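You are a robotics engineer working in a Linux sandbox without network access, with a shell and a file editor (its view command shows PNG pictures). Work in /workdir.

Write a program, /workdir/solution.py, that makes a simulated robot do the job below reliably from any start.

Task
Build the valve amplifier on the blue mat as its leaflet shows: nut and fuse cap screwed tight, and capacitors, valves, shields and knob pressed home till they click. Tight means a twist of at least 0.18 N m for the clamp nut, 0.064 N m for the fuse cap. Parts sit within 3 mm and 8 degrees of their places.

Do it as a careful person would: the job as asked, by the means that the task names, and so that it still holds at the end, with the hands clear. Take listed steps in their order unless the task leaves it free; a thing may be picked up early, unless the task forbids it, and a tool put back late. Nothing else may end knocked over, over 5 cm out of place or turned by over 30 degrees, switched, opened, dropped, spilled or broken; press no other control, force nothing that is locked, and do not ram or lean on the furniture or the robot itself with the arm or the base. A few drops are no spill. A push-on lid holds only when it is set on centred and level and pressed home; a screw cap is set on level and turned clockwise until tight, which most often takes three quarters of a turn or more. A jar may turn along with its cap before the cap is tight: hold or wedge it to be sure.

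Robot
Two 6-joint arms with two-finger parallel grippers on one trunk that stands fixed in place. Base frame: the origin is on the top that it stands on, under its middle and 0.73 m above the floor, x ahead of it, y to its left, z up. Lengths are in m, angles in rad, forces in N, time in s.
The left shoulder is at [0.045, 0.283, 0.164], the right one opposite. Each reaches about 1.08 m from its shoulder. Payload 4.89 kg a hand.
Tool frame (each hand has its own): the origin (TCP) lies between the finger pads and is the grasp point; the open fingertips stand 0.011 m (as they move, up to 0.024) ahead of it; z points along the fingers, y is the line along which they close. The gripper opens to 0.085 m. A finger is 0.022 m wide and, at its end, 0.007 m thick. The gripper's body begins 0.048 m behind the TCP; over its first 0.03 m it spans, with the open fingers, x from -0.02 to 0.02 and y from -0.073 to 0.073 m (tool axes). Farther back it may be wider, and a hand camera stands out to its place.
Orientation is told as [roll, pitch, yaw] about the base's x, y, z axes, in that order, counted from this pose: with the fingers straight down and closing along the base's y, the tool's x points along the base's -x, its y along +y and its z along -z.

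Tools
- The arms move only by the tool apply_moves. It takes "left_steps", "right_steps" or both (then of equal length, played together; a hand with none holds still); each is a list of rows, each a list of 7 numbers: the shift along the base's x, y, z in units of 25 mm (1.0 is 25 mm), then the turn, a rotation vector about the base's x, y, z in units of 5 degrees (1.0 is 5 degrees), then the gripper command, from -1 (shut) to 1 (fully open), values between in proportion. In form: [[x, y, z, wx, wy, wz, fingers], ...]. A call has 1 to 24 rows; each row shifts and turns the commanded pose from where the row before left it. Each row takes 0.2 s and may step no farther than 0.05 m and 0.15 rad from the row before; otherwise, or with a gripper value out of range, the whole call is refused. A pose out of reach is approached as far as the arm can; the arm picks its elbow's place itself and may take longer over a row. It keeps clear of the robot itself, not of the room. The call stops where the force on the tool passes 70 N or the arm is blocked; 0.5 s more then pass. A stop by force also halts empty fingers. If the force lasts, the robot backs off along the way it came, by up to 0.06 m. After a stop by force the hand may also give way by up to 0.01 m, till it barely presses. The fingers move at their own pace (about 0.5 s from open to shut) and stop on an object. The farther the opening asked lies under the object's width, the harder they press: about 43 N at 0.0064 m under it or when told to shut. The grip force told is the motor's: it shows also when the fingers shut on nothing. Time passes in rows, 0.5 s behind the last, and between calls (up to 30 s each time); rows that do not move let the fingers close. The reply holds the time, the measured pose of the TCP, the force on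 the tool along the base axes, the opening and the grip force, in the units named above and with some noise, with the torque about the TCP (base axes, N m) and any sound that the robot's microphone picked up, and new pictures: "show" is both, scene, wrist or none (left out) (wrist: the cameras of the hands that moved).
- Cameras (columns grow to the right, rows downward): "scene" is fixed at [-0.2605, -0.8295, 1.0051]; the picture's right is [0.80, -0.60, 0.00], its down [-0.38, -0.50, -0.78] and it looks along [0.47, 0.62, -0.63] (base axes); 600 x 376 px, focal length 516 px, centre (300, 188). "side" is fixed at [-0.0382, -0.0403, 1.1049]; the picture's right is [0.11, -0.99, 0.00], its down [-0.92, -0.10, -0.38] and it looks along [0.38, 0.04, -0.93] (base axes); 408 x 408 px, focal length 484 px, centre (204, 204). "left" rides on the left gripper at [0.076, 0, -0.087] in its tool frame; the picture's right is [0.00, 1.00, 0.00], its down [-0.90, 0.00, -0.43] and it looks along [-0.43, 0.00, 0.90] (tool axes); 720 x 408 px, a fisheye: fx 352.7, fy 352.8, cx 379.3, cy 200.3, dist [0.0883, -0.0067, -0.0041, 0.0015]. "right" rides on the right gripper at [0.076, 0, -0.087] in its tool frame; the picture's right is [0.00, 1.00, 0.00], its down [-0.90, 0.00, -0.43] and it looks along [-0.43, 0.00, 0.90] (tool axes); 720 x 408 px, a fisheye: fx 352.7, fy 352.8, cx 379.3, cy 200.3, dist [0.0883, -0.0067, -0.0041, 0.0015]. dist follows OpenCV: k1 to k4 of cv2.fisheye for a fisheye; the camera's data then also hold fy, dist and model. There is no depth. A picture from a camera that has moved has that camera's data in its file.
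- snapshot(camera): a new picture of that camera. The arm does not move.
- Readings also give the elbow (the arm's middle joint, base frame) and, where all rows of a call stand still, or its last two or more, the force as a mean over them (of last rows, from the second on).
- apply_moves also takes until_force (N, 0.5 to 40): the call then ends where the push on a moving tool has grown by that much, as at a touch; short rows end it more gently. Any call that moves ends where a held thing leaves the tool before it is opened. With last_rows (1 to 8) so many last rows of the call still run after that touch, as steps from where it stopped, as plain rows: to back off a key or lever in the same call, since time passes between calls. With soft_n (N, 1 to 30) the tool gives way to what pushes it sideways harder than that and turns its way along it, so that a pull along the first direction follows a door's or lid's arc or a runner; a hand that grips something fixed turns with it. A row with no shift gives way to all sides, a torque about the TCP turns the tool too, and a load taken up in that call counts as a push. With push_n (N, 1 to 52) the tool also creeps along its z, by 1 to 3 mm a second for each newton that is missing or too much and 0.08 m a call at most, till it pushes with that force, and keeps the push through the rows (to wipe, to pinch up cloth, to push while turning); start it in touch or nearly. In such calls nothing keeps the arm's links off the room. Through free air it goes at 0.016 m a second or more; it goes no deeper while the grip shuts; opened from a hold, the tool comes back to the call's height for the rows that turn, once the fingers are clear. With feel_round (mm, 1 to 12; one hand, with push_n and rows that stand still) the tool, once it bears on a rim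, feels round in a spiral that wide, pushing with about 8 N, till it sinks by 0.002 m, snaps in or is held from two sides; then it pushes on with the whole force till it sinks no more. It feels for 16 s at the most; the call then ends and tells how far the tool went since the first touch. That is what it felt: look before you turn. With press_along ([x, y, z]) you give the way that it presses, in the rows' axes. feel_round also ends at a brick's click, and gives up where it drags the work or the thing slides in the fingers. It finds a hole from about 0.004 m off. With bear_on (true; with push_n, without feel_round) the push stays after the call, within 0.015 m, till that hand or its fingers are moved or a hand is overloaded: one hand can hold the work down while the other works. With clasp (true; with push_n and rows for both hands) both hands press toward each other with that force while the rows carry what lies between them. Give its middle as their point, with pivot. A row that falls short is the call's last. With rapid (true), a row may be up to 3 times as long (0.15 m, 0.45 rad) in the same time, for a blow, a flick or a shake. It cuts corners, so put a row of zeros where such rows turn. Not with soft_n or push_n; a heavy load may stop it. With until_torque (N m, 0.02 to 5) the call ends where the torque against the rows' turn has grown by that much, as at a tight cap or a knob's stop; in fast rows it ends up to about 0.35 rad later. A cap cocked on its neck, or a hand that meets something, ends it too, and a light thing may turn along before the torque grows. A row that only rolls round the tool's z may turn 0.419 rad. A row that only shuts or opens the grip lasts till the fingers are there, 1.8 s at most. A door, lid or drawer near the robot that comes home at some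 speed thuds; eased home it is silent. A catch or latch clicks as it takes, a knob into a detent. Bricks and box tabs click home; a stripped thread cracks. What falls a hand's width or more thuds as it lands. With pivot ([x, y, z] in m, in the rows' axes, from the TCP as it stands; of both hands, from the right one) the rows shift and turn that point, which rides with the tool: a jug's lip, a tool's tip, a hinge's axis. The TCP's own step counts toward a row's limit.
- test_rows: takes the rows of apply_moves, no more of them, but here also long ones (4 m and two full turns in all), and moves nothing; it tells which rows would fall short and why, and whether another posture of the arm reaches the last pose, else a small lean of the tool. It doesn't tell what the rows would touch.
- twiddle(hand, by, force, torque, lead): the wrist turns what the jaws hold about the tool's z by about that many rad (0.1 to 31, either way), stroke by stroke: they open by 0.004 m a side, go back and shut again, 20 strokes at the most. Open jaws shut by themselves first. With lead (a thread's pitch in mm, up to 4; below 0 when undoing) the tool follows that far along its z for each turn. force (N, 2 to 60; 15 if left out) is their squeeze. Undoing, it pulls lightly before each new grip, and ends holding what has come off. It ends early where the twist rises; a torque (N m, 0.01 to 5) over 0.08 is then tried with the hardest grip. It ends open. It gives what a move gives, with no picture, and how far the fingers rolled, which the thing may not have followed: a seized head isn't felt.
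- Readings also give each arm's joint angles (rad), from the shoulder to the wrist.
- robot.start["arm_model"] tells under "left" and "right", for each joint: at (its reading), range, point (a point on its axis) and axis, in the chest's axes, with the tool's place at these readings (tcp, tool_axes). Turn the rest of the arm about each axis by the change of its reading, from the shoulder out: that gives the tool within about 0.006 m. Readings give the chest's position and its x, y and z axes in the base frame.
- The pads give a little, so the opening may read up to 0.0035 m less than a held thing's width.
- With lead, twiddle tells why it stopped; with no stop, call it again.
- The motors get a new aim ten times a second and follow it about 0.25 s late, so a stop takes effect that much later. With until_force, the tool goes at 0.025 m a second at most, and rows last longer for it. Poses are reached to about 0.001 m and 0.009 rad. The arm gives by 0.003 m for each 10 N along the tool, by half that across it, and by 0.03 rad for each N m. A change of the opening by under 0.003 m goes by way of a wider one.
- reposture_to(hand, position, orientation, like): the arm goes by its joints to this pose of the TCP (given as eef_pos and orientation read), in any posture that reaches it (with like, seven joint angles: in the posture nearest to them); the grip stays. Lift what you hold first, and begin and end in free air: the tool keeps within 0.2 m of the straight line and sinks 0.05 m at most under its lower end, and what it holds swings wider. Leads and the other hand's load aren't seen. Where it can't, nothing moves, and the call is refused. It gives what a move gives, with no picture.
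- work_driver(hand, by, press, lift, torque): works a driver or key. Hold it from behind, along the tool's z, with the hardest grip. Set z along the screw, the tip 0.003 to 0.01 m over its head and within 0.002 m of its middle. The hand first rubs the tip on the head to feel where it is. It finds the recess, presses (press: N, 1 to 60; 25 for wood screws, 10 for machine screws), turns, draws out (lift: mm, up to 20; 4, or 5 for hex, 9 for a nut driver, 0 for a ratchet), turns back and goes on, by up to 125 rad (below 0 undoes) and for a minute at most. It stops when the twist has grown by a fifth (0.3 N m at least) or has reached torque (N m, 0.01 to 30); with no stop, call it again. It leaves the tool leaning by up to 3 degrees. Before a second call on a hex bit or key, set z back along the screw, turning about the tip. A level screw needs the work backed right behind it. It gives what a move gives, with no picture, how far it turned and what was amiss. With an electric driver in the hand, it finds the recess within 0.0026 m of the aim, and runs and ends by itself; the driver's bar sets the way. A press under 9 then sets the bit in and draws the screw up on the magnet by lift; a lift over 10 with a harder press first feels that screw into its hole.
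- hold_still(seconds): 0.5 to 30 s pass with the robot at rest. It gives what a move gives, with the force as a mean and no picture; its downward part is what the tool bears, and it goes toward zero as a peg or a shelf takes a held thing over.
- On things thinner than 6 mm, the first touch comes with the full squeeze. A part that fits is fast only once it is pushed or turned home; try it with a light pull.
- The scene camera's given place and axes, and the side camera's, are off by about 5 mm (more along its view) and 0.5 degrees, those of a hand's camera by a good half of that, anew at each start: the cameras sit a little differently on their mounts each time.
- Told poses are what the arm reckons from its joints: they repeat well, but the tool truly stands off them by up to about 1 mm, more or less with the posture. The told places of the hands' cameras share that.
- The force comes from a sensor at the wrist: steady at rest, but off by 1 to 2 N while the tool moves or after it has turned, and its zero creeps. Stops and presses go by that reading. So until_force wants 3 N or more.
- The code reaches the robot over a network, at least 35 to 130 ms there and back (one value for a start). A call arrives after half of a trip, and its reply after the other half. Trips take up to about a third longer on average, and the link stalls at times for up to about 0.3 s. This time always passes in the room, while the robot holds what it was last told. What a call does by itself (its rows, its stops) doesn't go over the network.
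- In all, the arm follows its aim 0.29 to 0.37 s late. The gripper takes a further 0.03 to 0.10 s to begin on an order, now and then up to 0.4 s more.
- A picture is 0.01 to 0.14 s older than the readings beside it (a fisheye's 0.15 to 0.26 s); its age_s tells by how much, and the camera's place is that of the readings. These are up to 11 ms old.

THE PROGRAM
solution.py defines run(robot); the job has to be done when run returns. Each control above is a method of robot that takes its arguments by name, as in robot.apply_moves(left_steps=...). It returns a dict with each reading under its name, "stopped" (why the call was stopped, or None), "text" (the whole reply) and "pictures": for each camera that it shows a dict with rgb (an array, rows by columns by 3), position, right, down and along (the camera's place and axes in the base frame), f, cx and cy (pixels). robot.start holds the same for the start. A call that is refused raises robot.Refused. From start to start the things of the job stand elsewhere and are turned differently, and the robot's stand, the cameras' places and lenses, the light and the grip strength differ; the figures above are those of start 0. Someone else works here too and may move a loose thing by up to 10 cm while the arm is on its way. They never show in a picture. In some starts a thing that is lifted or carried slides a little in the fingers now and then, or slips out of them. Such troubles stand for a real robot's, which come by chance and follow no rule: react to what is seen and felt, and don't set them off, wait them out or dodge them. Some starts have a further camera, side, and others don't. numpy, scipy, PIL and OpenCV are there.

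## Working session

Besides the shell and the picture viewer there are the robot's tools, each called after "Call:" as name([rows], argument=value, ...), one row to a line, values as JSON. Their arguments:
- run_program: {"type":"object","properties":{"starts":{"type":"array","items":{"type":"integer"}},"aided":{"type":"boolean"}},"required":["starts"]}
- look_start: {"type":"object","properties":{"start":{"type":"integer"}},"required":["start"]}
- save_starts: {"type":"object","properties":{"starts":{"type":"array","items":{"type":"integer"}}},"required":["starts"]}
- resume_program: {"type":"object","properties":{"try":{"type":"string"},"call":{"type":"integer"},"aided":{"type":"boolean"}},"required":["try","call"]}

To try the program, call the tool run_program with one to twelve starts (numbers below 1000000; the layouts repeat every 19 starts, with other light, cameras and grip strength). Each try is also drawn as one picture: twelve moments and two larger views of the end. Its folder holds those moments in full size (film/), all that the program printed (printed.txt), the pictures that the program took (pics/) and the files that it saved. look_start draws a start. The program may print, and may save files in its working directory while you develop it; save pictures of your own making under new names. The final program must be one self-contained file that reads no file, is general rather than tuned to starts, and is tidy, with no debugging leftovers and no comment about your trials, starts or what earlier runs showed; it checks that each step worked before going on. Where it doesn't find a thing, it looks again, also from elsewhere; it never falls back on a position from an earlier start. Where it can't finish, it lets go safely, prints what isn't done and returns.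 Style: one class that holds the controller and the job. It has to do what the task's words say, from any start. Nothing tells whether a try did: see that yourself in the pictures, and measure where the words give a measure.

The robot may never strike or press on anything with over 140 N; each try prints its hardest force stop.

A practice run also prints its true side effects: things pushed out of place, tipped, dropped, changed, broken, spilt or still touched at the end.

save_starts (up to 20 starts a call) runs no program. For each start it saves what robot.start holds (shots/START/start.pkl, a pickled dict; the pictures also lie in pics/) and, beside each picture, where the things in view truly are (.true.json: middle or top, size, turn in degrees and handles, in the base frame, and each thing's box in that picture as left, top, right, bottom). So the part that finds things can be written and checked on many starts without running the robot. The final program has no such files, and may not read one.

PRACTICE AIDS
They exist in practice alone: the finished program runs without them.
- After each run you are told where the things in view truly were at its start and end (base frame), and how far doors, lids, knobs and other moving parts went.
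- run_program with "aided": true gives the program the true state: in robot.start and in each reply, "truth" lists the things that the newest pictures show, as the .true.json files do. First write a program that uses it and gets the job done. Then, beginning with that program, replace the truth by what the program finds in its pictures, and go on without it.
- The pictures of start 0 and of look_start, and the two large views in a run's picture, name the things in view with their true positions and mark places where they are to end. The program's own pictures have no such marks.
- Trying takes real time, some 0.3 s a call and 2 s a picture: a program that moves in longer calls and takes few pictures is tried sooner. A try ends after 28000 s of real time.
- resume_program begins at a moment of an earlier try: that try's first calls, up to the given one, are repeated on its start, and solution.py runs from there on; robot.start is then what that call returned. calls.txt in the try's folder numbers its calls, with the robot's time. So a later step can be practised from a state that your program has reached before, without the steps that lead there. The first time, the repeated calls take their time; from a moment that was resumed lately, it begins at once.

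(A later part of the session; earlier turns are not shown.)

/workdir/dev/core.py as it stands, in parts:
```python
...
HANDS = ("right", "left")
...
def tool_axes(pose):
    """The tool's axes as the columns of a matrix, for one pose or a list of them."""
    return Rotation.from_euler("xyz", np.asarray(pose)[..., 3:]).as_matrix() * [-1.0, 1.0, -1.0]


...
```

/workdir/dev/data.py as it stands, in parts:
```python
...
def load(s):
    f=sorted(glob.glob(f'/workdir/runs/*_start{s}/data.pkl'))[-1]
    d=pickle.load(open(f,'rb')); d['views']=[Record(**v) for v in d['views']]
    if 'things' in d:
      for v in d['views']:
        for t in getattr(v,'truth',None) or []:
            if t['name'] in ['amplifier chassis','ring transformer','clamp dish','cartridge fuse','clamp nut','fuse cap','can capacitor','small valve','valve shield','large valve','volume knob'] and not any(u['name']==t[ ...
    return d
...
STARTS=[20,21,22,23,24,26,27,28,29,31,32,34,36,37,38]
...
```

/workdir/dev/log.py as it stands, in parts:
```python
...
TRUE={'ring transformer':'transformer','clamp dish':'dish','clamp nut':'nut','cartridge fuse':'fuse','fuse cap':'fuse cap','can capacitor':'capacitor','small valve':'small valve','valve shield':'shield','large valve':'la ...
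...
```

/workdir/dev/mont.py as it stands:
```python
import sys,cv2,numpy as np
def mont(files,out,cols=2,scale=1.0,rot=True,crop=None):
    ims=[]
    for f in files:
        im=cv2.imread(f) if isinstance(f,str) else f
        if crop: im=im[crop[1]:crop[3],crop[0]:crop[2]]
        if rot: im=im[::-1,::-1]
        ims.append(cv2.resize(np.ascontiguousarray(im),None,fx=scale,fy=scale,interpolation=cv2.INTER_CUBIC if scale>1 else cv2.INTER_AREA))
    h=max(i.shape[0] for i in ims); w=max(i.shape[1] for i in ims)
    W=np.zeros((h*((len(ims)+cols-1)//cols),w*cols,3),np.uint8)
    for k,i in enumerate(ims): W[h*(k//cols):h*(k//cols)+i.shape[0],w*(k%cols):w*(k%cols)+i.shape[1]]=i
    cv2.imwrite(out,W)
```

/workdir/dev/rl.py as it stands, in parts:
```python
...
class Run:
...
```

Call:
run_program(starts=[57,58,59,60,61,62,63,66,68,72,74,75], aided=true)

```text
start 57: the program ran to its end; ended at 1357 s after 479 calls; force stops 0; side effects: none; picture: runs/020_start57/film.png
truly, at the start (base frame, m): amplifier chassis middle [0.291, 0.045, 0.046], turned -90.0 degrees; ring transformer middle [0.32, 0.387, 0.014], turned 177.0 degrees; clamp dish middle [0.454, 0.249, 0.007], turned 122.0 degrees; cartridge fuse middle [0.431, -0.065, 0.022], turned -90.0 degrees; clamp nut middle [0.32, 0.238, 0.012], turned 121.0 degrees; fuse cap middle [0.087, -0.037, 0.013], turned -77.0 degrees; can capacitor middle [0.154, -0.004, 0.021], turned -8.0 degrees; can capacitor middle [0.406, -0.25, 0.023], turned 170.0 degrees; small valve middle [0.449, -0.129, 0.028], turned 9.0 degrees; small valve middle [0.492, -0.025, 0.028], turned -3.0 degrees; valve shield middle [0.171, 0.171, 0.022], turned 45.0 degrees; valve shield middle [0.074, -0.094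, 0.022], turned 178.0 degrees; large valve middle [0.39, -0.064, 0.039], turned -109.0 degrees; large valve middle [0.374, 0.249, 0.039], turned -2.0 degrees; volume knob middle [0.38, -0.174, 0.011], turned -56.0 degrees; amplifier leaflet middle [0.63, 0.045, 0.133], turned -90.0 degrees
truly, at the end (base frame, m): amplifier chassis middle [0.29, 0.045, 0.046], turned -90.0 degrees; ring transformer middle [0.32, 0.033, 0.061], turned 110.0 degrees; clamp dish middle [0.32, 0.032, 0.079], turned 51.0 degrees; clamp nut middle [0.32, 0.033, 0.088], turned 1.0 degrees; fuse cap middle [0.325, -0.055, 0.07], turned -108.0 degrees; can capacitor middle [0.328, 0.155, 0.068], turned 115.0 degrees; can capacitor middle [0.328, 0.107, 0.068], turned 161.0 degrees; small valve middle [0.256, -0.005, 0.073], turned 18.0 degrees; small valve middle [0.257, 0.095, 0.073], turned -45.0 degrees; valve shield middle [0.257, 0.095, 0.069], turned 67.0 degrees; valve shield middle [0.257, -0.005, 0.069], turned 139.0 degrees; large valve middle [0.257, 0.151, 0.084], turned -59.0 degrees; large valve middle [0.257, -0.061, 0.084], turned -13.0 degrees; volume knob middle [0.25, 0.045, 0.059], turned 33.0 degrees
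The amplifier is built.
cpu 137

start 58: the program ran to its end; ended at 1554 s after 559 calls; force stops 0; side effects: none; picture: runs/020_start58/film.png
truly, at the start (base frame, m): amplifier chassis middle [0.291, 0.095, 0.046], turned -90.0 degrees; ring transformer middle [0.228, 0.443, 0.014], turned -49.0 degrees; clamp dish middle [0.289, 0.3, 0.007], turned -73.0 degrees; cartridge fuse middle [0.431, -0.015, 0.022], turned -90.0 degrees; clamp nut middle [0.437, 0.29, 0.012], turned 50.0 degrees; fuse cap middle [0.161, 0.083, 0.013], turned 56.0 degrees; can capacitor middle [0.269, -0.165, 0.023], turned -52.0 degrees; can capacitor middle [0.113, 0.031, 0.021], turned -155.0 degrees; small valve middle [0.347, 0.346, 0.028], turned 160.0 degrees; small valve middle [0.292, -0.08, 0.028], turned 119.0 degrees; valve shield middle [0.357, -0.101, 0.024], turned 30.0 degrees; valve shield middle [0.486, 0.079, 0.024], turned -152.0 degrees; large valve middle [0.393, 0.107, 0.039], turned -135.0 degrees; large valve middle [0.158, 0.3, 0.037], turned 99.0 degrees; volume knob middle [0.484, -0.068, 0.011], turned -2.0 degrees; amplifier leaflet middle [0.636, 0.057, 0.133], turned -91.0 degrees
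truly, at the end (base frame, m): amplifier chassis middle [0.29, 0.095, 0.046], turned -90.0 degrees; ring transformer middle [0.319, 0.083, 0.061], turned -69.0 degrees; clamp dish middle [0.321, 0.083, 0.079], turned -87.0 degrees; cartridge fuse middle [0.324, -0.005, 0.063], turned -82.0 degrees; clamp nut middle [0.32, 0.083, 0.088], turned -4.0 degrees; fuse cap middle [0.324, -0.005, 0.07], turned 40.0 degrees; can capacitor middle [0.328, 0.205, 0.068], turned -63.0 degrees; can capacitor middle [0.328, 0.157, 0.068], turned -110.0 degrees; small valve middle [0.257, 0.145, 0.073], turned 127.0 degrees; small valve middle [0.257, 0.045, 0.073], turned 146.0 degrees; valve shield middle [0.257, 0.145, 0.069], turned 49.0 degrees; valve shield middle [0.257, 0.045, 0.069], turned 151.0 degrees; large valve middle [0.256, -0.011, 0.084], turned -95.0 degrees; large valve middle [0.257, 0.201, 0.084], turned 54.0 degrees; volume knob middle [0.25, 0.095, 0.059], turned 107.0 degrees
The amplifier is built.
cpu 226

start 59: the program ran to its end; ended at 1275 s after 475 calls; force stops 0; side effects: none; picture: runs/020_start59/film.png
truly, at the start (base frame, m): amplifier chassis middle [0.317, 0.133, 0.046], turned -91.0 degrees; ring transformer middle [0.15, 0.158, 0.014], turned 116.0 degrees; clamp dish middle [0.272, 0.338, 0.007], turned 59.0 degrees; cartridge fuse middle [0.431, -0.015, 0.022], turned -90.0 degrees; clamp nut middle [0.415, 0.33, 0.012], turned 18.0 degrees; fuse cap middle [0.408, -0.2, 0.015], turned -66.0 degrees; can capacitor middle [0.388, -0.069, 0.023], turned -4.0 degrees; can capacitor middle [0.113, -0.028, 0.021], turned -116.0 degrees; small valve middle [0.47, 0.267, 0.028], turned 167.0 degrees; small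 valve middle [0.115, 0.028, 0.026], turned 10.0 degrees; valve shield middle [0.323, -0.109, 0.024], turned -41.0 degrees; valve shield middle [0.233, -0.192, 0.024], turned -120.0 degrees; large valve middle [0.428, 0.432, 0.037], turned 89.0 degrees; large valve middle [0.469, 0.19, 0.039], turned 88.0 degrees; volume knob middle [0.118, -0.164, 0.009], turned 24.0 degrees; amplifier leaflet middle [0.627, 0.166, 0.133], turned -92.0 degrees
truly, at the end (base frame, m): amplifier chassis middle [0.317, 0.132, 0.046], turned -91.0 degrees; ring transformer middle [0.346, 0.12, 0.061], turned 140.0 degrees; clamp dish middle [0.347, 0.12, 0.079], turned 45.0 degrees; clamp nut middle [0.347, 0.119, 0.088], turned -62.0 degrees; fuse cap middle [0.35, 0.031, 0.07], turned 47.0 degrees; can capacitor middle [0.357, 0.241, 0.068], turned 10.0 degrees; can capacitor middle [0.356, 0.193, 0.068], turned -24.0 degrees; small valve middle [0.285, 0.183, 0.073], turned -180.0 degrees; small valve middle [0.283, 0.083, 0.073], turned 26.0 degrees; valve shield middle [0.285, 0.183, 0.069], turned -9.0 degrees; valve shield middle [0.283, 0.083, 0.069], turned -151.0 degrees; large valve middle [0.282, 0.027, 0.084], turned 5.0 degrees; large valve middle [0.286, 0.239, 0.084], turned 103.0 degrees; volume knob middle [0.277, 0.133, 0.059], turned 34.0 degrees
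The amplifier is built.
cpu 128

start 60: the program ran to its end; ended at 1415 s after 511 calls; force stops 0; side effects: none; picture: runs/020_start60/film.png
truly, at the start (base frame, m): amplifier chassis middle [0.225, 0.035, 0.045], turned 172.0 degrees; ring transformer middle [0.297, 0.27, 0.014], turned 35.0 degrees; clamp dish middle [0.211, 0.224, 0.006], turned 175.0 degrees; cartridge fuse middle [0.431, -0.165, 0.022], turned -90.0 degrees; clamp nut middle [0.14, 0.185, 0.01], turned 122.0 degrees; fuse cap middle [0.376, -0.212, 0.015], turned -137.0 degrees; can capacitor middle [0.236, -0.096, 0.023], turned 78.0 degrees; can capacitor middle [0.413, -0.35, 0.023], turned 115.0 degrees; small valve middle [0.397, 0.156, 0.028], turned 46.0 degrees; small valve middle [0.291, 0.154, 0.028], turned 9.0 degrees; valve shield middle [0.351, -0.28, 0.024], turned 46.0 degrees; valve shield middle [0.18, -0.376, 0.022], turned -75.0 degrees; large valve middle [0.347, -0.118, 0.039], turned 143.0 degrees; large valve middle [0.257, -0.184, 0.039], turned 167.0 degrees; volume knob middle [0.289, -0.103, 0.011], turned 171.0 degrees; key switch middle [0.471, -0.39, 0.011], turned -90.0 degrees
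truly, at the end (base frame, m): amplifier chassis middle [0.223, 0.032, 0.045], turned 173.0 degrees; ring transformer middle [0.207, 0.004, 0.06], turned 4.0 degrees; clamp dish middle [0.207, 0.005, 0.078], turned 151.0 degrees; clamp nut middle [0.207, 0.004, 0.087], turned 62.0 degrees; fuse cap middle [0.119, 0.01, 0.068], turned 37.0 degrees; can capacitor middle [0.327, -0.02, 0.068], turned 25.0 degrees; can capacitor middle [0.28, -0.013, 0.068], turned 139.0 degrees; small valve middle [0.178, 0.071, 0.071], turned 57.0 degrees; small valve middle [0.277, 0.058, 0.072], turned -30.0 degrees; valve shield middle [0.277, 0.058, 0.069], turned 108.0 degrees; valve shield middle [0.178, 0.071, 0.068], turned 50.0 degrees; large valve middle [0.122, 0.078, 0.082], turned 146.0 degrees; large valve middle [0.332, 0.051, 0.084], turned 165.0 degrees; volume knob middle [0.228, 0.072, 0.058], turned 154.0 degrees
The amplifier is built.
cpu 277

start 61: the simulator could not run this start; take another

start 62: the simulator could not run this start; take another

start 63: the program ran to its end; ended at 1365 s after 524 calls; force stops 0; side effects: none; picture: runs/020_start63/film.png
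truly, at the start (base frame, m): amplifier chassis middle [0.256, -0.004, 0.046], turned -87.0 degrees; ring transformer middle [0.064, 0.11, 0.014], turned -120.0 degrees; clamp dish middle [0.379, 0.234, 0.007], turned -170.0 degrees; cartridge fuse middle [0.381, -0.115, 0.022], turned -90.0 degrees; clamp nut middle [0.309, 0.225, 0.012], turned -56.0 degrees; fuse cap middle [0.367, -0.297, 0.015], turned 170.0 degrees; can capacitor middle [0.214, -0.215, 0.023], turned 9.0 degrees; can capacitor middle [0.097, -0.184, 0.021], turned 64.0 degrees; small valve middle [0.375, -0.203, 0.028], turned -29.0 degrees; small valve middle [0.43, 0.101, 0.028], turned 37.0 degrees; valve shield middle [0.146, -0.238, 0.024], turned -160.0 degrees; valve shield middle [0.116, -0.053, 0.022], turned 81.0 degrees; large valve middle [0.235, 0.19, 0.039], turned -97.0 degrees; large valve middle [0.058, -0.066, 0.037], turned -112.0 degrees; volume knob middle [0.279, -0.241, 0.011], turned -129.0 degrees; amplifier leaflet middle [0.586, -0.008, 0.133], turned -89.0 degrees
truly, at the end (base frame, m): amplifier chassis middle [0.256, -0.004, 0.046], turned -87.0 degrees; ring transformer middle [0.287, -0.015, 0.061], turned -104.0 degrees; clamp dish middle [0.287, -0.014, 0.079], turned -177.0 degrees; cartridge fuse middle [0.295, -0.103, 0.063], turned -83.0 degrees; clamp nut middle [0.287, -0.015, 0.088], turned -97.0 degrees; fuse cap middle [0.296, -0.102, 0.07], turned -147.0 degrees; can capacitor middle [0.289, 0.108, 0.068], turned -11.0 degrees; can capacitor middle [0.291, 0.06, 0.068], turned 69.0 degrees; small valve middle [0.221, 0.044, 0.073], turned 20.0 degrees; small valve middle [0.226, -0.055, 0.073], turned 72.0 degrees; valve shield middle [0.146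, -0.238, 0.024], turned -160.0 degrees; valve shield middle [0.083, 0.001, 0.022], turned 88.0 degrees; large valve middle [0.235, 0.19, 0.039], turned -97.0 degrees; large valve middle [0.058, -0.066, 0.037], turned -112.0 degrees; volume knob middle [0.279, -0.241, 0.011], turned -129.0 degrees
Not fitted: shield, shield, large valve, large valve, knob
cpu 164

start 66: the simulator could not run this start; take another

start 68: the program ran to its end; ended at 1180 s after 420 calls; force stops 0; side effects: none; picture: runs/020_start68/film.png
truly, at the start (base frame, m): amplifier chassis middle [0.297, 0.058, 0.046], turned -90.0 degrees; ring transformer middle [0.314, 0.256, 0.016], turned -151.0 degrees; clamp dish middle [0.406, 0.355, 0.005], turned -87.0 degrees; cartridge fuse middle [0.431, -0.065, 0.022], turned -90.0 degrees; clamp nut middle [0.238, 0.251, 0.012], turned 169.0 degrees; fuse cap middle [0.202, -0.263, 0.015], turned 179.0 degrees; can capacitor middle [0.107, -0.125, 0.021], turned -162.0 degrees; can capacitor middle [0.352, -0.124, 0.023], turned 46.0 degrees; small valve middle [0.092, -0.001, 0.026], turned 40.0 degrees; small valve middle [0.485, 0.022, 0.028], turned 95.0 degrees; valve shield middle [0.492, -0.052, 0.024], turned 149.0 degrees; valve shield middle [0.508, -0.212, 0.024], turned 143.0 degrees; large valve middle [0.108, 0.128, 0.037], turned -67.0 degrees; large valve middle [0.467, -0.128, 0.039], turned -127.0 degrees; volume knob middle [0.438, -0.189, 0.011], turned 144.0 degrees; amplifier leaflet middle [0.63, 0.045, 0.133], turned -90.0 degrees
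truly, at the end (base frame, m): amplifier chassis middle [0.296, 0.058, 0.046], turned -90.0 degrees; ring transformer middle [0.326, 0.046, 0.061], turned 105.0 degrees; clamp dish middle [0.326, 0.046, 0.079], turned -139.0 degrees; clamp nut middle [0.326, 0.046, 0.088], turned 130.0 degrees; fuse cap middle [0.33, -0.042, 0.07], turned -81.0 degrees; can capacitor middle [0.335, 0.168, 0.068], turned -28.0 degrees; can capacitor middle [0.334, 0.12, 0.068], turned 78.0 degrees; small valve middle [0.263, 0.008, 0.073], turned 2.0 degrees; small valve middle [0.263, 0.108, 0.073], turned 60.0 degrees; valve shield middle [0.263, 0.108, 0.069], turned 91.0 degrees; valve shield middle [0.263, 0.008, 0.069], turned 96.0 degrees; large valve middle [0.262, -0.048, 0.084], turned -90.0 degrees; large valve middle [0.264, 0.164, 0.084], turned -131.0 degrees; volume knob middle [0.256, 0.058, 0.059], turned -122.0 degrees
The amplifier is built.
cpu 108

start 72: the simulator could not run this start; take another

start 74: the program did not end by itself; ended at 102 s after 61 calls; force stops 0; side effects: none; picture: runs/020_start74/film.png
truly, at the start (base frame, m): amplifier chassis middle [0.287, 0.126, 0.046], turned -89.0 degrees; ring transformer middle [0.297, 0.495, 0.014], turned -76.0 degrees; clamp dish middle [0.141, 0.276, 0.005], turned -62.0 degrees; cartridge fuse middle [0.431, 0.035, 0.022], turned -90.0 degrees; clamp nut middle [0.374, 0.326, 0.012], turned -169.0 degrees; fuse cap middle [0.474, -0.024, 0.015], turned -101.0 degrees; can capacitor middle [0.226, -0.145, 0.023], turned 36.0 degrees; can capacitor middle [0.357, -0.149, 0.023], turned 130.0 degrees; small valve middle [0.385, 0.451, 0.01], turned 174.0 degrees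; small valve middle [0.493, 0.236, 0.028], turned 143.0 degrees; valve shield middle [0.168, -0.064, 0.022], turned 53.0 degrees; valve shield middle [0.139, 0.089, 0.022], turned -64.0 degrees; large valve middle [0.468, 0.027, 0.039], turned 28.0 degrees; large valve middle [0.396, 0.211, 0.039], turned 149.0 degrees; volume knob middle [0.289, -0.082, 0.011], turned -173.0 degrees; amplifier leaflet middle [0.636, 0.247, 0.133], turned -89.0 degrees
truly, at the end (base frame, m): amplifier chassis middle [0.287, 0.126, 0.046], turned -89.0 degrees; ring transformer middle [0.297, 0.495, 0.014], turned -76.0 degrees; clamp dish middle [0.141, 0.276, 0.005], turned -62.0 degrees; cartridge fuse middle [0.431, 0.035, 0.022], turned -90.0 degrees; clamp nut middle [0.374, 0.326, 0.012], turned -169.0 degrees; fuse cap middle [0.474, -0.024, 0.015], turned -101.0 degrees; can capacitor middle [0.226, -0.145, 0.023], turned 36.0 degrees; can capacitor middle [0.357, -0.149, 0.023], turned 130.0 degrees; small valve middle [0.385, 0.451, 0.01], turned 174.0 degrees; small valve middle [0.493, 0.236, 0.028], turned 143.0 degrees; valve shield middle [0.168, -0.064, 0.022], turned 53.0 degrees; valve shield middle [0.139, 0.089, 0.022], turned -64.0 degrees; large valve middle [0.468, 0.027, 0.039], turned 28.0 degrees; large valve middle [0.396, 0.211, 0.039], turned 149.0 degrees; volume knob middle [0.289, -0.082, 0.011], turned -173.0 degrees; radio module middle [0.306, -0.19, 0.009], turned -90.0 degrees

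start 75: the program ran to its end; ended at 1266 s after 460 calls; force stops 0; side effects: none; picture: runs/020_start75/film.png
truly, at the start (base frame, m): amplifier chassis middle [0.291, 0.045, 0.046], turned -90.0 degrees; ring transformer middle [0.113, 0.046, 0.014], turned -21.0 degrees; clamp dish middle [0.359, 0.311, 0.007], turned 73.0 degrees; cartridge fuse middle [0.431, -0.065, 0.022], turned -90.0 degrees; clamp nut middle [0.49, 0.243, 0.012], turned 49.0 degrees; fuse cap middle [0.486, -0.208, 0.015], turned -105.0 degrees; can capacitor middle [0.328, -0.241, 0.023], turned -135.0 degrees; can capacitor middle [0.065, -0.165, 0.021], turned 91.0 degrees; small valve middle [0.37, 0.397, 0.026], turned 147.0 degrees; small valve middle [0.424, 0.273, 0.028], turned -68.0 degrees; valve shield middle [0.07, -0.076, 0.022], turned 50.0 degrees; valve shield middle [0.344, -0.138, 0.024], turned -153.0 degrees; large valve middle [0.417, -0.152, 0.039], turned 65.0 degrees; large valve middle [0.127, -0.048, 0.037], turned -16.0 degrees; volume knob middle [0.387, 0.037, 0.011], turned 79.0 degrees; key switch middle [0.471, -0.29, 0.011], turned -90.0 degrees
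truly, at the end (base frame, m): amplifier chassis middle [0.291, 0.045, 0.046], turned -90.0 degrees; ring transformer middle [0.321, 0.033, 0.061], turned 89.0 degrees; clamp dish middle [0.32, 0.033, 0.079], turned 20.0 degrees; cartridge fuse middle [0.325, -0.056, 0.063], turned -98.0 degrees; clamp nut middle [0.321, 0.032, 0.088], turned -26.0 degrees; fuse cap middle [0.325, -0.056, 0.07], turned -156.0 degrees; can capacitor middle [0.329, 0.106, 0.068], turned -168.0 degrees; can capacitor middle [0.329, 0.154, 0.068], turned 125.0 degrees; small valve middle [0.257, -0.005, 0.073], turned 124.0 degrees; small valve middle [0.258, 0.095, 0.073], turned -75.0 degrees; valve shield middle [0.257, -0.005, 0.069], turned -23.0 degrees; valve shield middle [0.258, 0.095, 0.069], turned -48.0 degrees; large valve middle [0.258, 0.151, 0.084], turned 107.0 degrees; large valve middle [0.257, -0.061, 0.084], turned -85.0 degrees; volume knob middle [0.251, 0.045, 0.059], turned -177.0 degrees
The amplifier is built.
cpu 118
```

```bash
cd /workdir; for s in 61 62 66 72 74; do echo == $s; ls runs/020_start$s 2>&1 | tr '\n' ' '; tail -n 3 runs/020_start$s/printed.txt 2>/dev/null; tail -n 2 runs/020_start$s/calls.txt 2>/dev/null| cut -c1-200; done; dmesg 2>/dev/null | tail -5; cat /sys/fs/cgroup/memory.events /sys/fs/cgroup/memory.peak 2>/dev/null; for s in 57 58 59 60 63 68 75; do echo == $s; grep -E "FAIL|MISFIT|SURVEY|GONE|NEW|DETOUR|pop|CRASH|setdown" runs/020_start$s/log.txt | cut -c1-130; done
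```

```text
== 61
log.txt pics printed.txt solution.py == 62
log.txt pics printed.txt solution.py == 66
log.txt pics printed.txt solution.py == 72
log.txt pics printed.txt solution.py == 74
calls.txt film film.png log.txt pics printed.txt solution.py 60 101.5 s hold_still
61 101.7 s snapshot
== 57
65 186 SURVEY False cpu 72 fuse [431 -66] 0 s0.42; shield [ 72 -94] 0 s0.87; knob [ 380 -175] 0 s0.81; fuse cap [ 87 -37] 0 s0.81;
121 351 SURVEY True cpu 31 fuse [431 -66] 0 s0.42; knob [ 380 -175] 0 s0.84; fuse cap [ 87 -37] 0 s0.84; shield [170 172] 0 s0.83;
236 766 PICK fuse cap [ 86.5 -37.2   0.1] left DETOUR (x-7.5 z34.0 a30.0) risk 1.0
257 813   setdown [ 170. -150.    0.] [0. 0. 1.]
414 1221     until_force=3 ->   togo 17.6 off [-3.6  1.2] F [ 0.9 -0.6 -0.7] w27.6 HEARD pop
== 58
61 174 SURVEY True cpu 75 fuse [431 -15] 0 s0.42; fuse cap [161  83] 0 s0.85; shield [ 358 -102] 1 s0.81; capacitor [113  31] 0 s0
229 807   MISFIT ('capacitor', -110, 38, 0)
265 875 SURVEY True cpu 33 knob [484 -68] 0 s0.79; shield [487  79] 0 s0.77; capacitor [ 269 -165] 0 s0.73; shield [ 358 -101] 0 s
265 875 PICK capacitor [165.4  60.   12.4] right DETOUR (x-12.9 z32.3 a60.0) risk 1.1
278 935   PICKFAIL w0.0 g18
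313 996 SURVEY True cpu 41 shield [ 358 -101] 0 s0.80; knob [485 -68] 2 s0.79; shield [487  79] 0 s0.78; capacitor [ 269 -165] 0 s
368 1124 SURVEY True cpu 41 shield [ 358 -101] 0 s0.79; knob [485 -68] 0 s0.78; shield [487  79] 1 s0.78; small valve [348 346] 0 
368 1124 PICK capacitor [149.8   5.   12.4] left DETOUR (x14.8 z38.4 a-40.0) risk 0.7
392 1212   setdown [ 170. -110.    0.] [0. 0. 1.]
== 59
61 142 SURVEY True cpu 76 fuse [431 -15] 0 s0.42; shield [ 323 -109] 0 s0.87; fuse cap [ 409 -200] 0 s0.82; capacitor [388 -70] 0 
117 289   PICKFAIL w41.0 g0
153 360 SURVEY True cpu 18 fuse [431 -15] 0 s0.42; shield [ 323 -109] 0 s0.84; capacitor [389 -70] 0 s0.83; shield [ 233 -195] 7 s
367 1052 PICK shield [ 232.9 -194.7    2.6] right DETOUR (x4.3 z45.2 a-10.0) risk 0.5
388 1095   setdown [ 270. -130.    2.] [0. 0. 1.]
== 60
62 150 SURVEY True cpu 240 fuse [ 430 -166] 0 s0.42; knob [ 289 -105] 0 s0.72; shield [ 351 -281] 0 s0.72; fuse cap [ 375 -213] 0 
70 196   locate v [19, 20] moved [ 0.  -0.1  0.1] s0.51 err [ 0.1 -1.1  0.5] tilt 0/0 cpu 2 NEW [('dish', array([212.7, 224.4,   1
85 230 PICK dish [ 286.5 -527.7   25.3] right DETOUR (x10.9 z23.0 a-40.0) risk 0.4
99 263   PICKFAIL w59.8 g0
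99 263 PICK dish [212.7 224.4   1.5] right DETOUR (x0.0 z24.4 a0.0) risk 0.4
120 306   setdown [310. 270.   0.] [0. 0. 1.]
406 1197 PICK shield [ 180.2 -374.9    0.7] left DETOUR (x4.3 z45.2 a-10.0) risk 0.4
428 1246   setdown [ 290. -270.    2.] [0. 0. 1.]
446 1287     until_force=3 ->   togo 14.8 off [-0.7 -0.2] F [-0.2 -0.1 -0.6] w27.6 HEARD pop
== 63
61 98 SURVEY True cpu 36 fuse [ 381 -115] 0 s0.42; knob [ 279 -241] 0 s0.87; fuse cap [ 367 -297] 0 s0.83; shield [115 -53] 0 s0.8
304 896   locate v [46, 47] GONE cpu 0 
305 898   PICKFAIL w42.4 g0
341 969 SURVEY True cpu 11 knob [ 280 -241] 0 s0.88; shield [ 149 -238] 7 s0.82; shield [83  1] 0 s0.79; large valve [235 190] 0 s
341 969 PICK shield [82.8  1.5  0.2] right DETOUR (x-12.5 z42.2 a30.0) risk 0.6
348 992   locate v [59, 60] GONE cpu 0 
349 995   PICKFAIL w42.0 g0
385 1057 SURVEY True cpu 11 knob [ 279 -241] 0 s0.86; shield [ 149 -238] 7 s0.78; shield [83  2] 0 s0.76; large valve [ 59 -66] 0 
385 1057 PICK shield [ 149.2 -237.8    2.3] right DETOUR (x-4.3 z45.2 a10.0) risk 0.5
389 1073   PICKFAIL w41.6 g0
389 1073 PICK shield [82.8  1.6  0.1] right DETOUR (x-12.5 z42.2 a30.0) risk 0.5
397 1095   locate v [73, 74] GONE cpu 0 
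398 1097   PICKFAIL w42.0 g0
434 1168 SURVEY True cpu 11 knob [ 280 -241] 0 s0.89; shield [ 149 -238] 6 s0.84; shield [83  1] 0 s0.80; large valve [235 190] 0 
434 1168 PICK shield [ 149.3 -238.     2.3] right DETOUR (x-4.3 z45.2 a10.0) risk 0.5
439 1190   PICKFAIL w42.4 g0
475 1252 SURVEY True cpu 11 knob [ 280 -241] 0 s0.87; shield [ 149 -238] 7 s0.78; shield [83  2] 0 s0.75; large valve [235 190] 0 
475 1252 PICK shield [82.7  1.7  0.1] right DETOUR (x-12.5 z42.2 a30.0) risk 0.6
483 1284   locate v [98, 99] GONE cpu 0 
484 1286   PICKFAIL w41.6 g0
519 1347 SURVEY True cpu 9 knob [ 279 -241] 0 s0.87; shield [ 149 -238] 7 s0.82; shield [83  1] 0 s0.74; large valve [235 190] 0 s
519 1347 PICK shield [ 149.1 -237.9    2.1] right DETOUR (x-4.3 z45.2 a10.0) risk 0.5
523 1360   PICKFAIL w42.0 g0
== 68
61 137 SURVEY True cpu 77 fuse [431 -66] 0 s0.42; knob [ 438 -189] 0 s0.83; fuse cap [ 201 -264] 0 s0.82; capacitor [ 106 -125] 0 
275 877 PICK small valve [91.3 -0.9  0.1] left DETOUR (x-12.0 z41.8 a30.0) risk 0.5
296 923   setdown [ 170. -130.    0.] [0. 0. 1.]
== 75
61 100 SURVEY True cpu 37 fuse [431 -66] 0 s0.42; knob [387  37] 0 s0.84; fuse cap [ 485 -208] 0 s0.81; shield [ 344 -138] 0 s0.81
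61 100 PICK transformer [112.   45.5   0.3] left DETOUR (x3.8 z26.8 a-20.0) risk 0.5
84 213   setdown [ 250. -190.    2.] [0. 0. 1.]
255 833 PICK capacitor [ 327.6 -242.2    1.8] right DETOUR (x0.0 z53.8 a0.0) risk 0.4
276 877   setdown [ 270. -190.    2.] [0. 0. 1.]
355 1048     push_n=14 feel_round=3 -> SANK  togo 0.2 off [ 0.3 -0.2] F [0.6 0.2 1.7] w26.7 HEARD pop, snap
357 1052 PICK shield [ 68.4 -76.8   0. ] right DETOUR (x12.0 z53.5 a-20.0) risk 0.4
378 1095   setdown [ 170. -150.    0.] [0. 0. 1.]
```

```bash
cd /workdir && for s in 61 62 66 72 74; do echo == $s $(ls runs/020_start$s/pics | wc -l); cut -c1-150 runs/020_start$s/log.txt | tail -n 2; done; free -m; cat > dev/tr.py <<'EOF'
from rl import *
def holds(r,thr=0.8):
    R=Run(r); last={}
    for c in R.d['trace']:
        x=c['r']
        for h in HANDS:
            if h+'_eef_pos' not in x: continue
            w,g=x[h+'_gripper_width'],x[h+'_grip_force']
            pose=np.array([*x[h+'_eef_pos'],*x[h+'_orientation']])
            if g<5: last.pop(h,None); continue
            T=[t for t in x.get('truth') or [] if t['name'] in TRUE]
            if h in last and abs(w-last[h][2])>0.002: print(r,c['n'],'%.0f'%x['clock'],'WIDTH',last[h][0],last[h][2],w,x.get('stopped'),x.get('heard')); last.pop(h); continue
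            if not T: continue
            t=min(T,key=lambda t:np.linalg.norm(pose[:3]-t['centre'])); m=(t['centre']-pose[:3])@tool_axes(pose)*1e3
            if np.linalg.norm(m)>50: continue
            if h in last and np.linalg.norm(m-last[h][1])>thr*2: print(r,c['n'],'%.0f'%x['clock'],t['name'],last[h][1],'->',m,'tilt',t['tilt'],c['name'],c['args'])
            last[h]=t['name'],m,w
if __name__=='__main__':
    R=Run('020_start58'); tr=R.d['trace']; print([(c['name'][:4],len(c['r'].get('truth') or [])) for c in tr[215:232]])
    for c in tr[224:229]: print(c['n'],c['name'],{k:v for k,v in c['r'].items() if k in('stopped','heard','clock') or 'width' in k or 'eef' in k})
    for s in sys.argv[1:]: holds(s)
EOF
cd dev; OMP_NUM_THREADS=1 python3 tr.py 57 58 59 60 63 68 75
```

```text
== 61 46
== 62 46
== 66 46
== 72 46
== 74 46
               total        used        free      shared  buff/cache   available
Mem:            3984         349        3530          13         328        3635
Swap:              0           0           0
[('appl', 16), ('appl', 16), ('hold', 16), ('snap', 16), ('appl', 16), ('appl', 16), ('hold', 16), ('snap', 16), ('appl', 16), ('appl', 16), ('appl', 16), ('appl', 16), ('appl', 16), ('appl', 16), ('appl', 15), ('appl', 15), ('hold', 15)]
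225 apply_moves {'stopped': None, 'clock': 799.5, 'left_eef_pos': [0.4393, 0.293, 0.6435], 'left_gripper_width': 0.0851, 'right_eef_pos': [0.112, 0.0324, 0.0443], 'right_gripper_width': 0.0384}
226 apply_moves {'stopped': None, 'clock': 800.8, 'left_eef_pos': [0.4393, 0.293, 0.6435], 'left_gripper_width': 0.0851, 'right_eef_pos': [0.112, 0.0324, 0.0447], 'right_gripper_width': 0.0244}
227 apply_moves {'stopped': None, 'clock': 802.9, 'left_eef_pos': [0.4393, 0.293, 0.6435], 'left_gripper_width': 0.0851, 'right_eef_pos': [0.1118, 0.0317, 0.1047], 'right_gripper_width': 0.0244}
228 apply_moves {'stopped': None, 'clock': 804.2, 'left_eef_pos': [0.4393, 0.293, 0.6435], 'left_gripper_width': 0.0851, 'right_eef_pos': [0.1116, 0.0319, 0.1439], 'right_gripper_width': 0.0244}
229 apply_moves {'stopped': 'stopped in row 7 (right hand): the held thing left the tool; the commanded pose is now the measured one', 'clock': 806.8, 'left_eef_pos': [0.4395, 0.2932, 0.6435], 'left_gripper_width': 0.0851, 'right_eef_pos': [0.3014, 0.1848, 0.1516], 'right_gripper_width': 0.0, 'heard': 'thud'}
57 394 1178 small valve [-0.65  0.37 23.2 ] -> [-0.59 -0.84 19.39] tilt 0 apply_moves {'push_n': 14, 'feel_round': 3}
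57 416 1227 small valve [ 0.5  0.4 26. ] -> [ 0.66 -0.41 22.  ] tilt 0 apply_moves {'push_n': 14, 'feel_round': 3}
58 229 807 WIDTH can capacitor 0.0244 0.0 stopped in row 7 (right hand): the held thing left the tool; the commanded pose is now the measured one thud
58 405 1239 can capacitor [ 1.11  0.12 22.1 ] -> [ 1.47 -0.46 24.21] tilt 0 apply_moves {}
58 471 1366 small valve [ 1.46  0.08 23.49] -> [ 1.25 -0.55 19.1 ] tilt 0 apply_moves {'push_n': 14, 'feel_round': 3}
58 492 1410 small valve [ 0.44 -0.44 27.9 ] -> [ 0.28 -0.07 24.2 ] tilt 0 apply_moves {'push_n': 14, 'feel_round': 3}
58 511 1454 large valve [ 0.55  0.47 23.9 ] -> [ 0.65  0.59 28.  ] tilt 0 apply_moves {}
59 365 1048 small valve [-0.84  0.33 24.4 ] -> [-0.79  0.47 18.2 ] tilt 0 apply_moves {'push_n': 14, 'feel_round': 3}
59 407 1135 small valve [ 0.22  0.37 24.5 ] -> [-0.72  0.6  19.1 ] tilt 0 apply_moves {'push_n': 14, 'feel_round': 3}
60 132 329 clamp dish [ 0.4   0.44 20.  ] -> [ 1.81  0.81 20.79] tilt 0 apply_moves {}
60 139 348 clamp dish [ 1.45  0.39 20.78] -> [-0.88  0.26 18.82] tilt 0 apply_moves {'push_n': 7, 'feel_round': 3}
60 404 1194 small valve [ 0.77  0.88 23.49] -> [ 0.63  0.76 19.89] tilt 1 apply_moves {'push_n': 14, 'feel_round': 3}
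60 448 1291 small valve [-0.5   0.91 22.7 ] -> [ 0.24 -0.01 18.3 ] tilt 1 apply_moves {'push_n': 14, 'feel_round': 3}
63 175 555 cartridge fuse [ 0.09 -0.38 31.7 ] -> [ 1.36  0.34 30.21] tilt 2 apply_moves {'push_n': 7, 'feel_round': 3}
68 335 1004 small valve [ 0.65  0.14 23.3 ] -> [ 0.67  0.65 19.8 ] tilt 0 apply_moves {'push_n': 14, 'feel_round': 3}
68 356 1049 small valve [ 0.7   0.28 23.81] -> [ 1.7   0.14 18.81] tilt 0 apply_moves {'push_n': 14, 'feel_round': 3}
75 268 862 can capacitor [-0.74 -1.42 33.9 ] -> [-1.03  0.43 33.7 ] tilt 1 apply_moves {}
75 355 1048 small valve [ 0.21  0.38 23.6 ] -> [ 0.46  0.4  19.7 ] tilt 0 apply_moves {'push_n': 14, 'feel_round': 3}
75 397 1135 small valve [-1.1   0.43 24.21] -> [-1.46  0.02 20.51] tilt 0 apply_moves {'push_n': 14, 'feel_round': 3}
75 452 1248 volume knob [ 0.67  1.1  20.01] -> [ 0.49 -1.   19.8 ] tilt 0 apply_moves {}
```

```bash
cd /workdir && awk '$1>=376 && $1<=440' runs/020_start57/log.txt | cut -c1-170; echo; awk '$1>=341 && $1<=398' runs/020_start63/log.txt | cut -c1-200
```

```text
382 1151   locate v [66, 67] moved [ 0.3 -0.9 -0. ] s0.77 err [-0.3 -0.1  0.3] tilt 0/0 cpu 1 
387 1163   picked w27.1 g39
390 1166   chassis v 68 True moved [-0.4  0.1] s0.45 err [ 0.1 -0. ]
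390 1166   hold v 68 (x-0.8 z45.3 a-0.0)  err [ 0.2 -0.3  0.3] tilt 0/0 0.50 0.50 (x-0.9 z45.6 a-0.0)
394 1178     push_n=14 feel_round=3 -> SANK  togo 0.0 off [0.1 0.8] F [0.  0.3 1.8] w27.1 HEARD snap
396 1182   INSTALLED ('shield', -50, -33, 0)
396 1182 PICK shield [ 72.7 -94.6   0.1] right direct (x0.0 z45.6 a0.0) risk 0.4
404 1200   locate v [69, 70] moved [ 1.3  0.6 -0.2] s0.65 err [-0.   0.1 -0.1] tilt 0/0 cpu 0 
409 1210   picked w27.6 g39
412 1214   chassis v 71 True moved [-0.  -0.1] s0.40 err [ 0.1 -0.1]
412 1214   hold v 71 (x0.7 z47.9 a0.0)  err [-0.3  0.2 -0.3] tilt 0/0 0.44 0.47 (x-0.2 z48.9 a-0.3)
414 1221     until_force=3 ->   togo 17.6 off [-3.6  1.2] F [ 0.9 -0.6 -0.7] w27.6 HEARD pop
415 1223     until_force=3 -> FORCE  togo 12.1 off [-2.8  0.5] F [1.3 0.4 0.5] w27.6 
416 1227     push_n=14 feel_round=3 -> SANK  togo 0.1 off [-0.4  0.2] F [1.3 0.2 0.7] w27.1 HEARD snap
418 1231   INSTALLED ('shield', 50, -33, 0)
418 1231 PICK large valve [390.4 -64.7   2.4] right direct (x0.0 z60.5 a0.0) risk 0.4
425 1244   locate v [72, 73] moved [-0.8  0.6 -0. ] s0.62 err [-0.4 -0.2  0.4] tilt 0/0 cpu 1 
430 1256   picked w28.1 g39
433 1261   chassis v 74 True moved [-0.2 -0.1] s0.52 err [-0.2 -0.1]
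433 1261   hold v 74 (x0.7 z61.2 a0.0)  err [-0.4  0.5  0.4] tilt 0/1 0.34 0.41 (x2.0 z58.8 a-1.6)
436 1268     push_n=14 feel_round=3 -> SANK  togo 0.5 off [-0.5  0.3] F [-0.7 -0.7  1.5] w28.1 HEARD snap
438 1272   INSTALLED ('large valve', -106, -33, 0)
438 1272 PICK large valve [374.  250.3   2.3] right direct (x0.0 z60.5 a0.0) risk 0.4

341 969 SURVEY True cpu 11 knob [ 280 -241] 0 s0.88; shield [ 149 -238] 7 s0.82; shield [83  1] 0 s0.79; large valve [235 190] 0 s0.70; large valve [ 58 -67] 0 s0.56
341 969 PICK shield [82.8  1.5  0.2] right DETOUR (x-12.5 z42.2 a30.0) risk 0.6
348 992   locate v [59, 60] GONE cpu 0 
349 995   PICKFAIL w42.0 g0
370 1036      -> row 12 (row 12: the arm would meet the robot's body; short by 0.014 m and 0.087 rad)  at [ 224.3 -338.6  218.7] F [1.3 0.1 0.5] w85.2 
370 1036 NOTRAVEL right [0.22, -0.34, 0.22, 0.0, 0.0, 0.91] [0.22, -0.35, 0.22, 0.0, 0.0, 1.0]
385 1057 SURVEY True cpu 11 knob [ 279 -241] 0 s0.86; shield [ 149 -238] 7 s0.78; shield [83  2] 0 s0.76; large valve [ 59 -66] 0 s0.62; large valve [235 190] 0 s0.61
385 1057 PICK shield [ 149.2 -237.8    2.3] right DETOUR (x-4.3 z45.2 a10.0) risk 0.5
389 1073      -> row 2 (row 2: the arm would meet the robot's body; short by 0.003 m and 0.122 rad)  at [ 153.6 -241.6  118.8] F [ 2.  -0.5 -0.5] w41.6 
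389 1073 NOTRAVEL right [0.15, -0.24, 0.12, -0.0, 0.01, 2.54] [0.14, -0.23, 0.15, -0.11, 0.11, 1.02]
389 1073   PICKFAIL w41.6 g0
389 1073 PICK shield [82.8  1.6  0.1] right DETOUR (x-12.5 z42.2 a30.0) risk 0.5
397 1095   locate v [73, 74] GONE cpu 0 
398 1097   PICKFAIL w42.0 g0
```

```bash
cd /workdir/dev && cat > tc.py <<'EOF'
from rl import *
np.set_printoptions(precision=1)
R=Run(sys.argv[1]); a,z=int(sys.argv[2]),int(sys.argv[3]); names=sys.argv[4:]
for c in R.d['trace'][a-1:z]:
    x=c['r']; h=c['hand']
    if h+'_eef_pos' not in x or c['name']=='hold_still' and 0: print(c['n'],c['name']); continue
    p=np.array(x[h+'_eef_pos']); T=[t for t in x.get('truth') or [] if TRUE.get(t['name']) in names]
    T=sorted(T,key=lambda t:np.linalg.norm(p-t['centre']))[:len(names)]
    print(c['n'],c['name'][:5],h[0],c['args'] or '',p*1e3,np.degrees(x[h+'_orientation']),'F',np.array(x[h+'_wrist_force']),'w%.1f'%(1e3*x[h+'_gripper_width']),(x['stopped'] or '')[:60],x.get('heard') or '',[(np.array(t['centre'])*1e3).round(1).tolist()+[t['tilt']] for t in T],[x[k][:60] for k in x if 'reach' in k] or '')
EOF
OMP_NUM_THREADS=1 python3 tc.py 57 401 418 shield "small valve"; python3 - <<'EOF'
import sys; sys.path.insert(0,'/workdir/dev')
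from rl import *
R=Run(57); x=R.d['trace'][-1]['r']; print([t for t in x['truth'] if t['name']=='small valve'][0]); print(list(x))
EOF
```

```text
401 apply r  [ 69.8 -93.4 147.3] [ 0.1  0.  84.6] F [4.3 6.8 3.4] w41.5   [[74.0, -94.0, 22.0, 0], [257.0, -5.0, 73.0, 0]] 
402 apply r {'until_force': 5} [ 69.  -93.4 108.3] [ 0.2  0.  84.7] F [-0.6 -0.8  0. ] w41.5   [[74.0, -94.0, 22.0, 0], [257.0, -5.0, 73.0, 0]] 
403 hold_ r {'seconds': 0.7} [ 69.  -93.3 108.4] [ 0.2  0.  84.7] F [-0.5 -0.3 -0.7] w41.5   [[74.0, -94.0, 22.0, 0], [257.0, -5.0, 73.0, 0]] 
404 snapshot
405 apply r  [ 70.  -92.5  83.2] [ 0.2  0.  84.7] F [-1.4  0.7  0.1] w41.5   [[74.0, -94.0, 22.0, 0], [257.0, -5.0, 73.0, 0]] 
406 apply r {'until_force': 4} [ 70.1 -93.   47.7] [ 0.2  0.  84.7] F [ 1.6 -0.5 -0.2] w41.5   [[74.0, -94.0, 22.0, 0], [257.0, -5.0, 73.0, 0]] 
407 apply r  [ 70.2 -92.9  47.9] [ 0.2  0.  84.7] F [1.1 0.  0.3] w27.6   [[70.0, -93.0, 22.0, 0], [257.0, -5.0, 73.0, 0]] 
408 apply r  [ 70.  -92.8 108.7] [ 0.2  0.  84.7] F [ 0.  -0.6 -1.3] w27.6   [[70.0, -93.0, 83.0, 0], [257.0, -5.0, 73.0, 0]] 
409 apply r  [ 70.1 -92.9 148.4] [ 0.1  0.  84.7] F [ 0.7 -0.3 -1. ] w27.6   [[70.0, -93.0, 122.0, 0], [257.0, -5.0, 73.0, 0]] 
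410 apply r  [254.5  -3.3 178.5] [ 0.   0.1 44.4] F [-1.8 -2.7 -2.1] w27.6   [[254.0, -4.0, 152.0, 0], [257.0, -5.0, 73.0, 0]] 
411 hold_ r {'seconds': 0.7} [254.2  -3.3 178.6] [ 0.   0.  44.5] F [-1.9 -2.5 -2. ] w27.6   [[254.0, -4.0, 153.0, 0], [257.0, -5.0, 73.0, 0]] 
412 snapshot
413 apply r  [254.3  -3.2 160.7] [ 0.   0.  44.5] F [-1.4 -3.7 -1.2] w27.6   [[254.0, -4.0, 135.0, 0], [257.0, -5.0, 73.0, 0]] 
414 apply r {'until_force': 3} [253.8  -3.2 112.5] [-0.1  0.  44.5] F [ 0.9 -0.6 -0.7] w27.6  pop [[254.0, -4.0, 86.0, 0], [254.0, -3.0, 74.0, 7]] 
415 apply r {'until_force': 3} [254.6  -3.9 107. ] [-0.1  0.  44.5] F [1.3 0.4 0.5] w27.6 stopped in row 3 (right hand): the force on the tool changed  [[254.0, -4.0, 81.0, 0], [255.0, -4.0, 74.0, 5]] 
416 apply r {'push_n': 14, 'feel_round': 3} [257.3  -4.2  95. ] [ 0.1  0.3 44.3] F [1.3 0.2 0.7] w27.1 stopped in row 2 (right hand): it sank and bears again, or i snap [[257.0, -5.0, 73.0, 0], [257.0, -5.0, 69.0, 0]] 
417 apply r  [257.2  -4.2  95. ] [ 0.1  0.3 44.3] F [ 0.8  0.4 -0.1] w38.4   [[257.0, -5.0, 73.0, 0], [257.0, -5.0, 69.0, 0]] 
418 apply r  [256.7  -4.5 176.3] [ 0.1  0.3 44.3] F [-0.4  0.3 -0.5] w38.4   [[257.0, -5.0, 73.0, 0], [257.0, -5.0, 69.0, 0]] 
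{'name': 'small valve', 'centre': [0.256, -0.005, 0.073], 'size': [0.021, 0.021, 0.051], 'yaw': 18.0, 'tilt': 0, 'foot_top_z': [0.047, 0.098]}
['stopped', 'clock', 'left_eef_pos', 'left_orientation', 'left_wrist_force', 'left_wrist_torque', 'left_gripper_width', 'left_grip_force', 'left_joint angles', 'left_elbow', 'right_eef_pos', 'right_orientation', 'right_wrist_force', 'right_wrist_torque', 'right_gripper_width', 'right_grip_force', 'right_joint angles', 'right_elbow', "right joints allow a turn about the tool's z of", 'chest position', 'chest axes', 'truth']
```

```bash
cd /workdir/dev && cat t1.py; python3 - <<'EOF'
import sys; sys.path.insert(0,'/workdir/dev')
from data import *
for s in STARTS:
    d=load(s)
    for t in d.get('things',[]):
        if t['name'] in TRUE and t['tilt']>4: print(s,s%19,t)
EOF
```

```text
from data import *
from multiprocessing import Pool
def job(s):
    d,b,vs=calibrated(s,('survey','chassis')) if False else calib2(s); t0=time.time(); b.rack=b.find_rack(vs); b.take_stock(vs); out=f'{s} {time.time()-t0:.0f}s n{len(b.parts)}'
    for p in b.parts:
        t=min((t for t in d['things'] if TRUE.get(t['name'])==p.kind.name),key=lambda t:np.linalg.norm(middle_of(p)-t['centre'])); e=np.linalg.norm(middle_of(p)-t['centre'])*1e3; tl=np.degrees(np.arccos(min(1,p.axis[2])))
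        if e>2.5 or tl>2 or t['tilt']>2: out+=f' | {p.kind.name} e{e:.1f} tilt {tl:.0f}/{t["tilt"]} s{p.score:.2f}'
    pickle.dump((d['start'],b.mat,b.rack,b.chassis,b.clutter,[(p.kind.name,p.foot,p.axis) for p in b.parts]),open(f'scene{s}.pkl','wb'))
    return out
def calib2(s):
    d,b,vs=calibrated(s,('survey','chassis')); b.chassis.fixtures=FIXTURES; return d,b,vs
for r in Pool(2).imap(job,STARTS): print(r)
21 2 {'name': 'valve shield', 'centre': [0.233, -0.192, 0.024], 'size': [0.028, 0.028, 0.044], 'yaw': -120.0, 'tilt': 8, 'foot_top_z': [-0.001, 0.048]}
23 4 {'name': 'fuse cap', 'centre': [0.328, -0.091, 0.013], 'size': [0.021, 0.021, 0.025], 'yaw': -161.0, 'tilt': 90, 'foot_top_z': [-0.002, 0.027]}
23 4 {'name': 'can capacitor', 'centre': [0.141, -0.214, 0.022], 'size': [0.025, 0.025, 0.042], 'yaw': -163.0, 'tilt': 6, 'foot_top_z': [0.0, 0.045]}
23 4 {'name': 'large valve', 'centre': [0.331, -0.041, 0.016], 'size': [0.029, 0.029, 0.074], 'yaw': -24.0, 'tilt': 91, 'foot_top_z': [-0.004, 0.037]}
26 7 {'name': 'small valve', 'centre': [0.334, -0.276, 0.012], 'size': [0.021, 0.021, 0.051], 'yaw': -18.0, 'tilt': 90, 'foot_top_z': [-0.003, 0.027]}
27 8 {'name': 'valve shield', 'centre': [0.141, -0.065, 0.023], 'size': [0.028, 0.028, 0.044], 'yaw': 56.0, 'tilt': 5, 'foot_top_z': [0.0, 0.047]}
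28 9 {'name': 'small valve', 'centre': [0.212, -0.318, 0.012], 'size': [0.021, 0.021, 0.051], 'yaw': 178.0, 'tilt': 91, 'foot_top_z': [-0.003, 0.027]}
28 9 {'name': 'valve shield', 'centre': [0.16, -0.292, 0.023], 'size': [0.028, 0.028, 0.044], 'yaw': 159.0, 'tilt': 6, 'foot_top_z': [-0.001, 0.047]}
28 9 {'name': 'valve shield', 'centre': [0.139, -0.019, 0.023], 'size': [0.028, 0.028, 0.044], 'yaw': 88.0, 'tilt': 5, 'foot_top_z': [0.0, 0.046]}
29 10 {'name': 'small valve', 'centre': [0.386, -0.103, 0.026], 'size': [0.021, 0.021, 0.051], 'yaw': 52.0, 'tilt': 40, 'foot_top_z': [-0.003, 0.054]}
29 10 {'name': 'valve shield', 'centre': [0.19, -0.141, 0.023], 'size': [0.028, 0.028, 0.044], 'yaw': -75.0, 'tilt': 5, 'foot_top_z': [0.0, 0.047]}
32 13 {'name': 'small valve', 'centre': [0.385, 0.095, 0.012], 'size': [0.021, 0.021, 0.051], 'yaw': -96.0, 'tilt': 91, 'foot_top_z': [-0.001, 0.025]}
34 15 {'name': 'large valve', 'centre': [0.41, 0.264, 0.014], 'size': [0.029, 0.029, 0.074], 'yaw': -171.0, 'tilt': 91, 'foot_top_z': [-0.006, 0.035]}
36 17 {'name': 'small valve', 'centre': [0.385, 0.451, 0.01], 'size': [0.021, 0.021, 0.051], 'yaw': 174.0, 'tilt': 91, 'foot_top_z': [-0.003, 0.023]}
37 18 {'name': 'can capacitor', 'centre': [0.328, -0.241, 0.023], 'size': [0.025, 0.025, 0.042], 'yaw': -135.0, 'tilt': 9, 'foot_top_z': [-0.001, 0.046]}
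```

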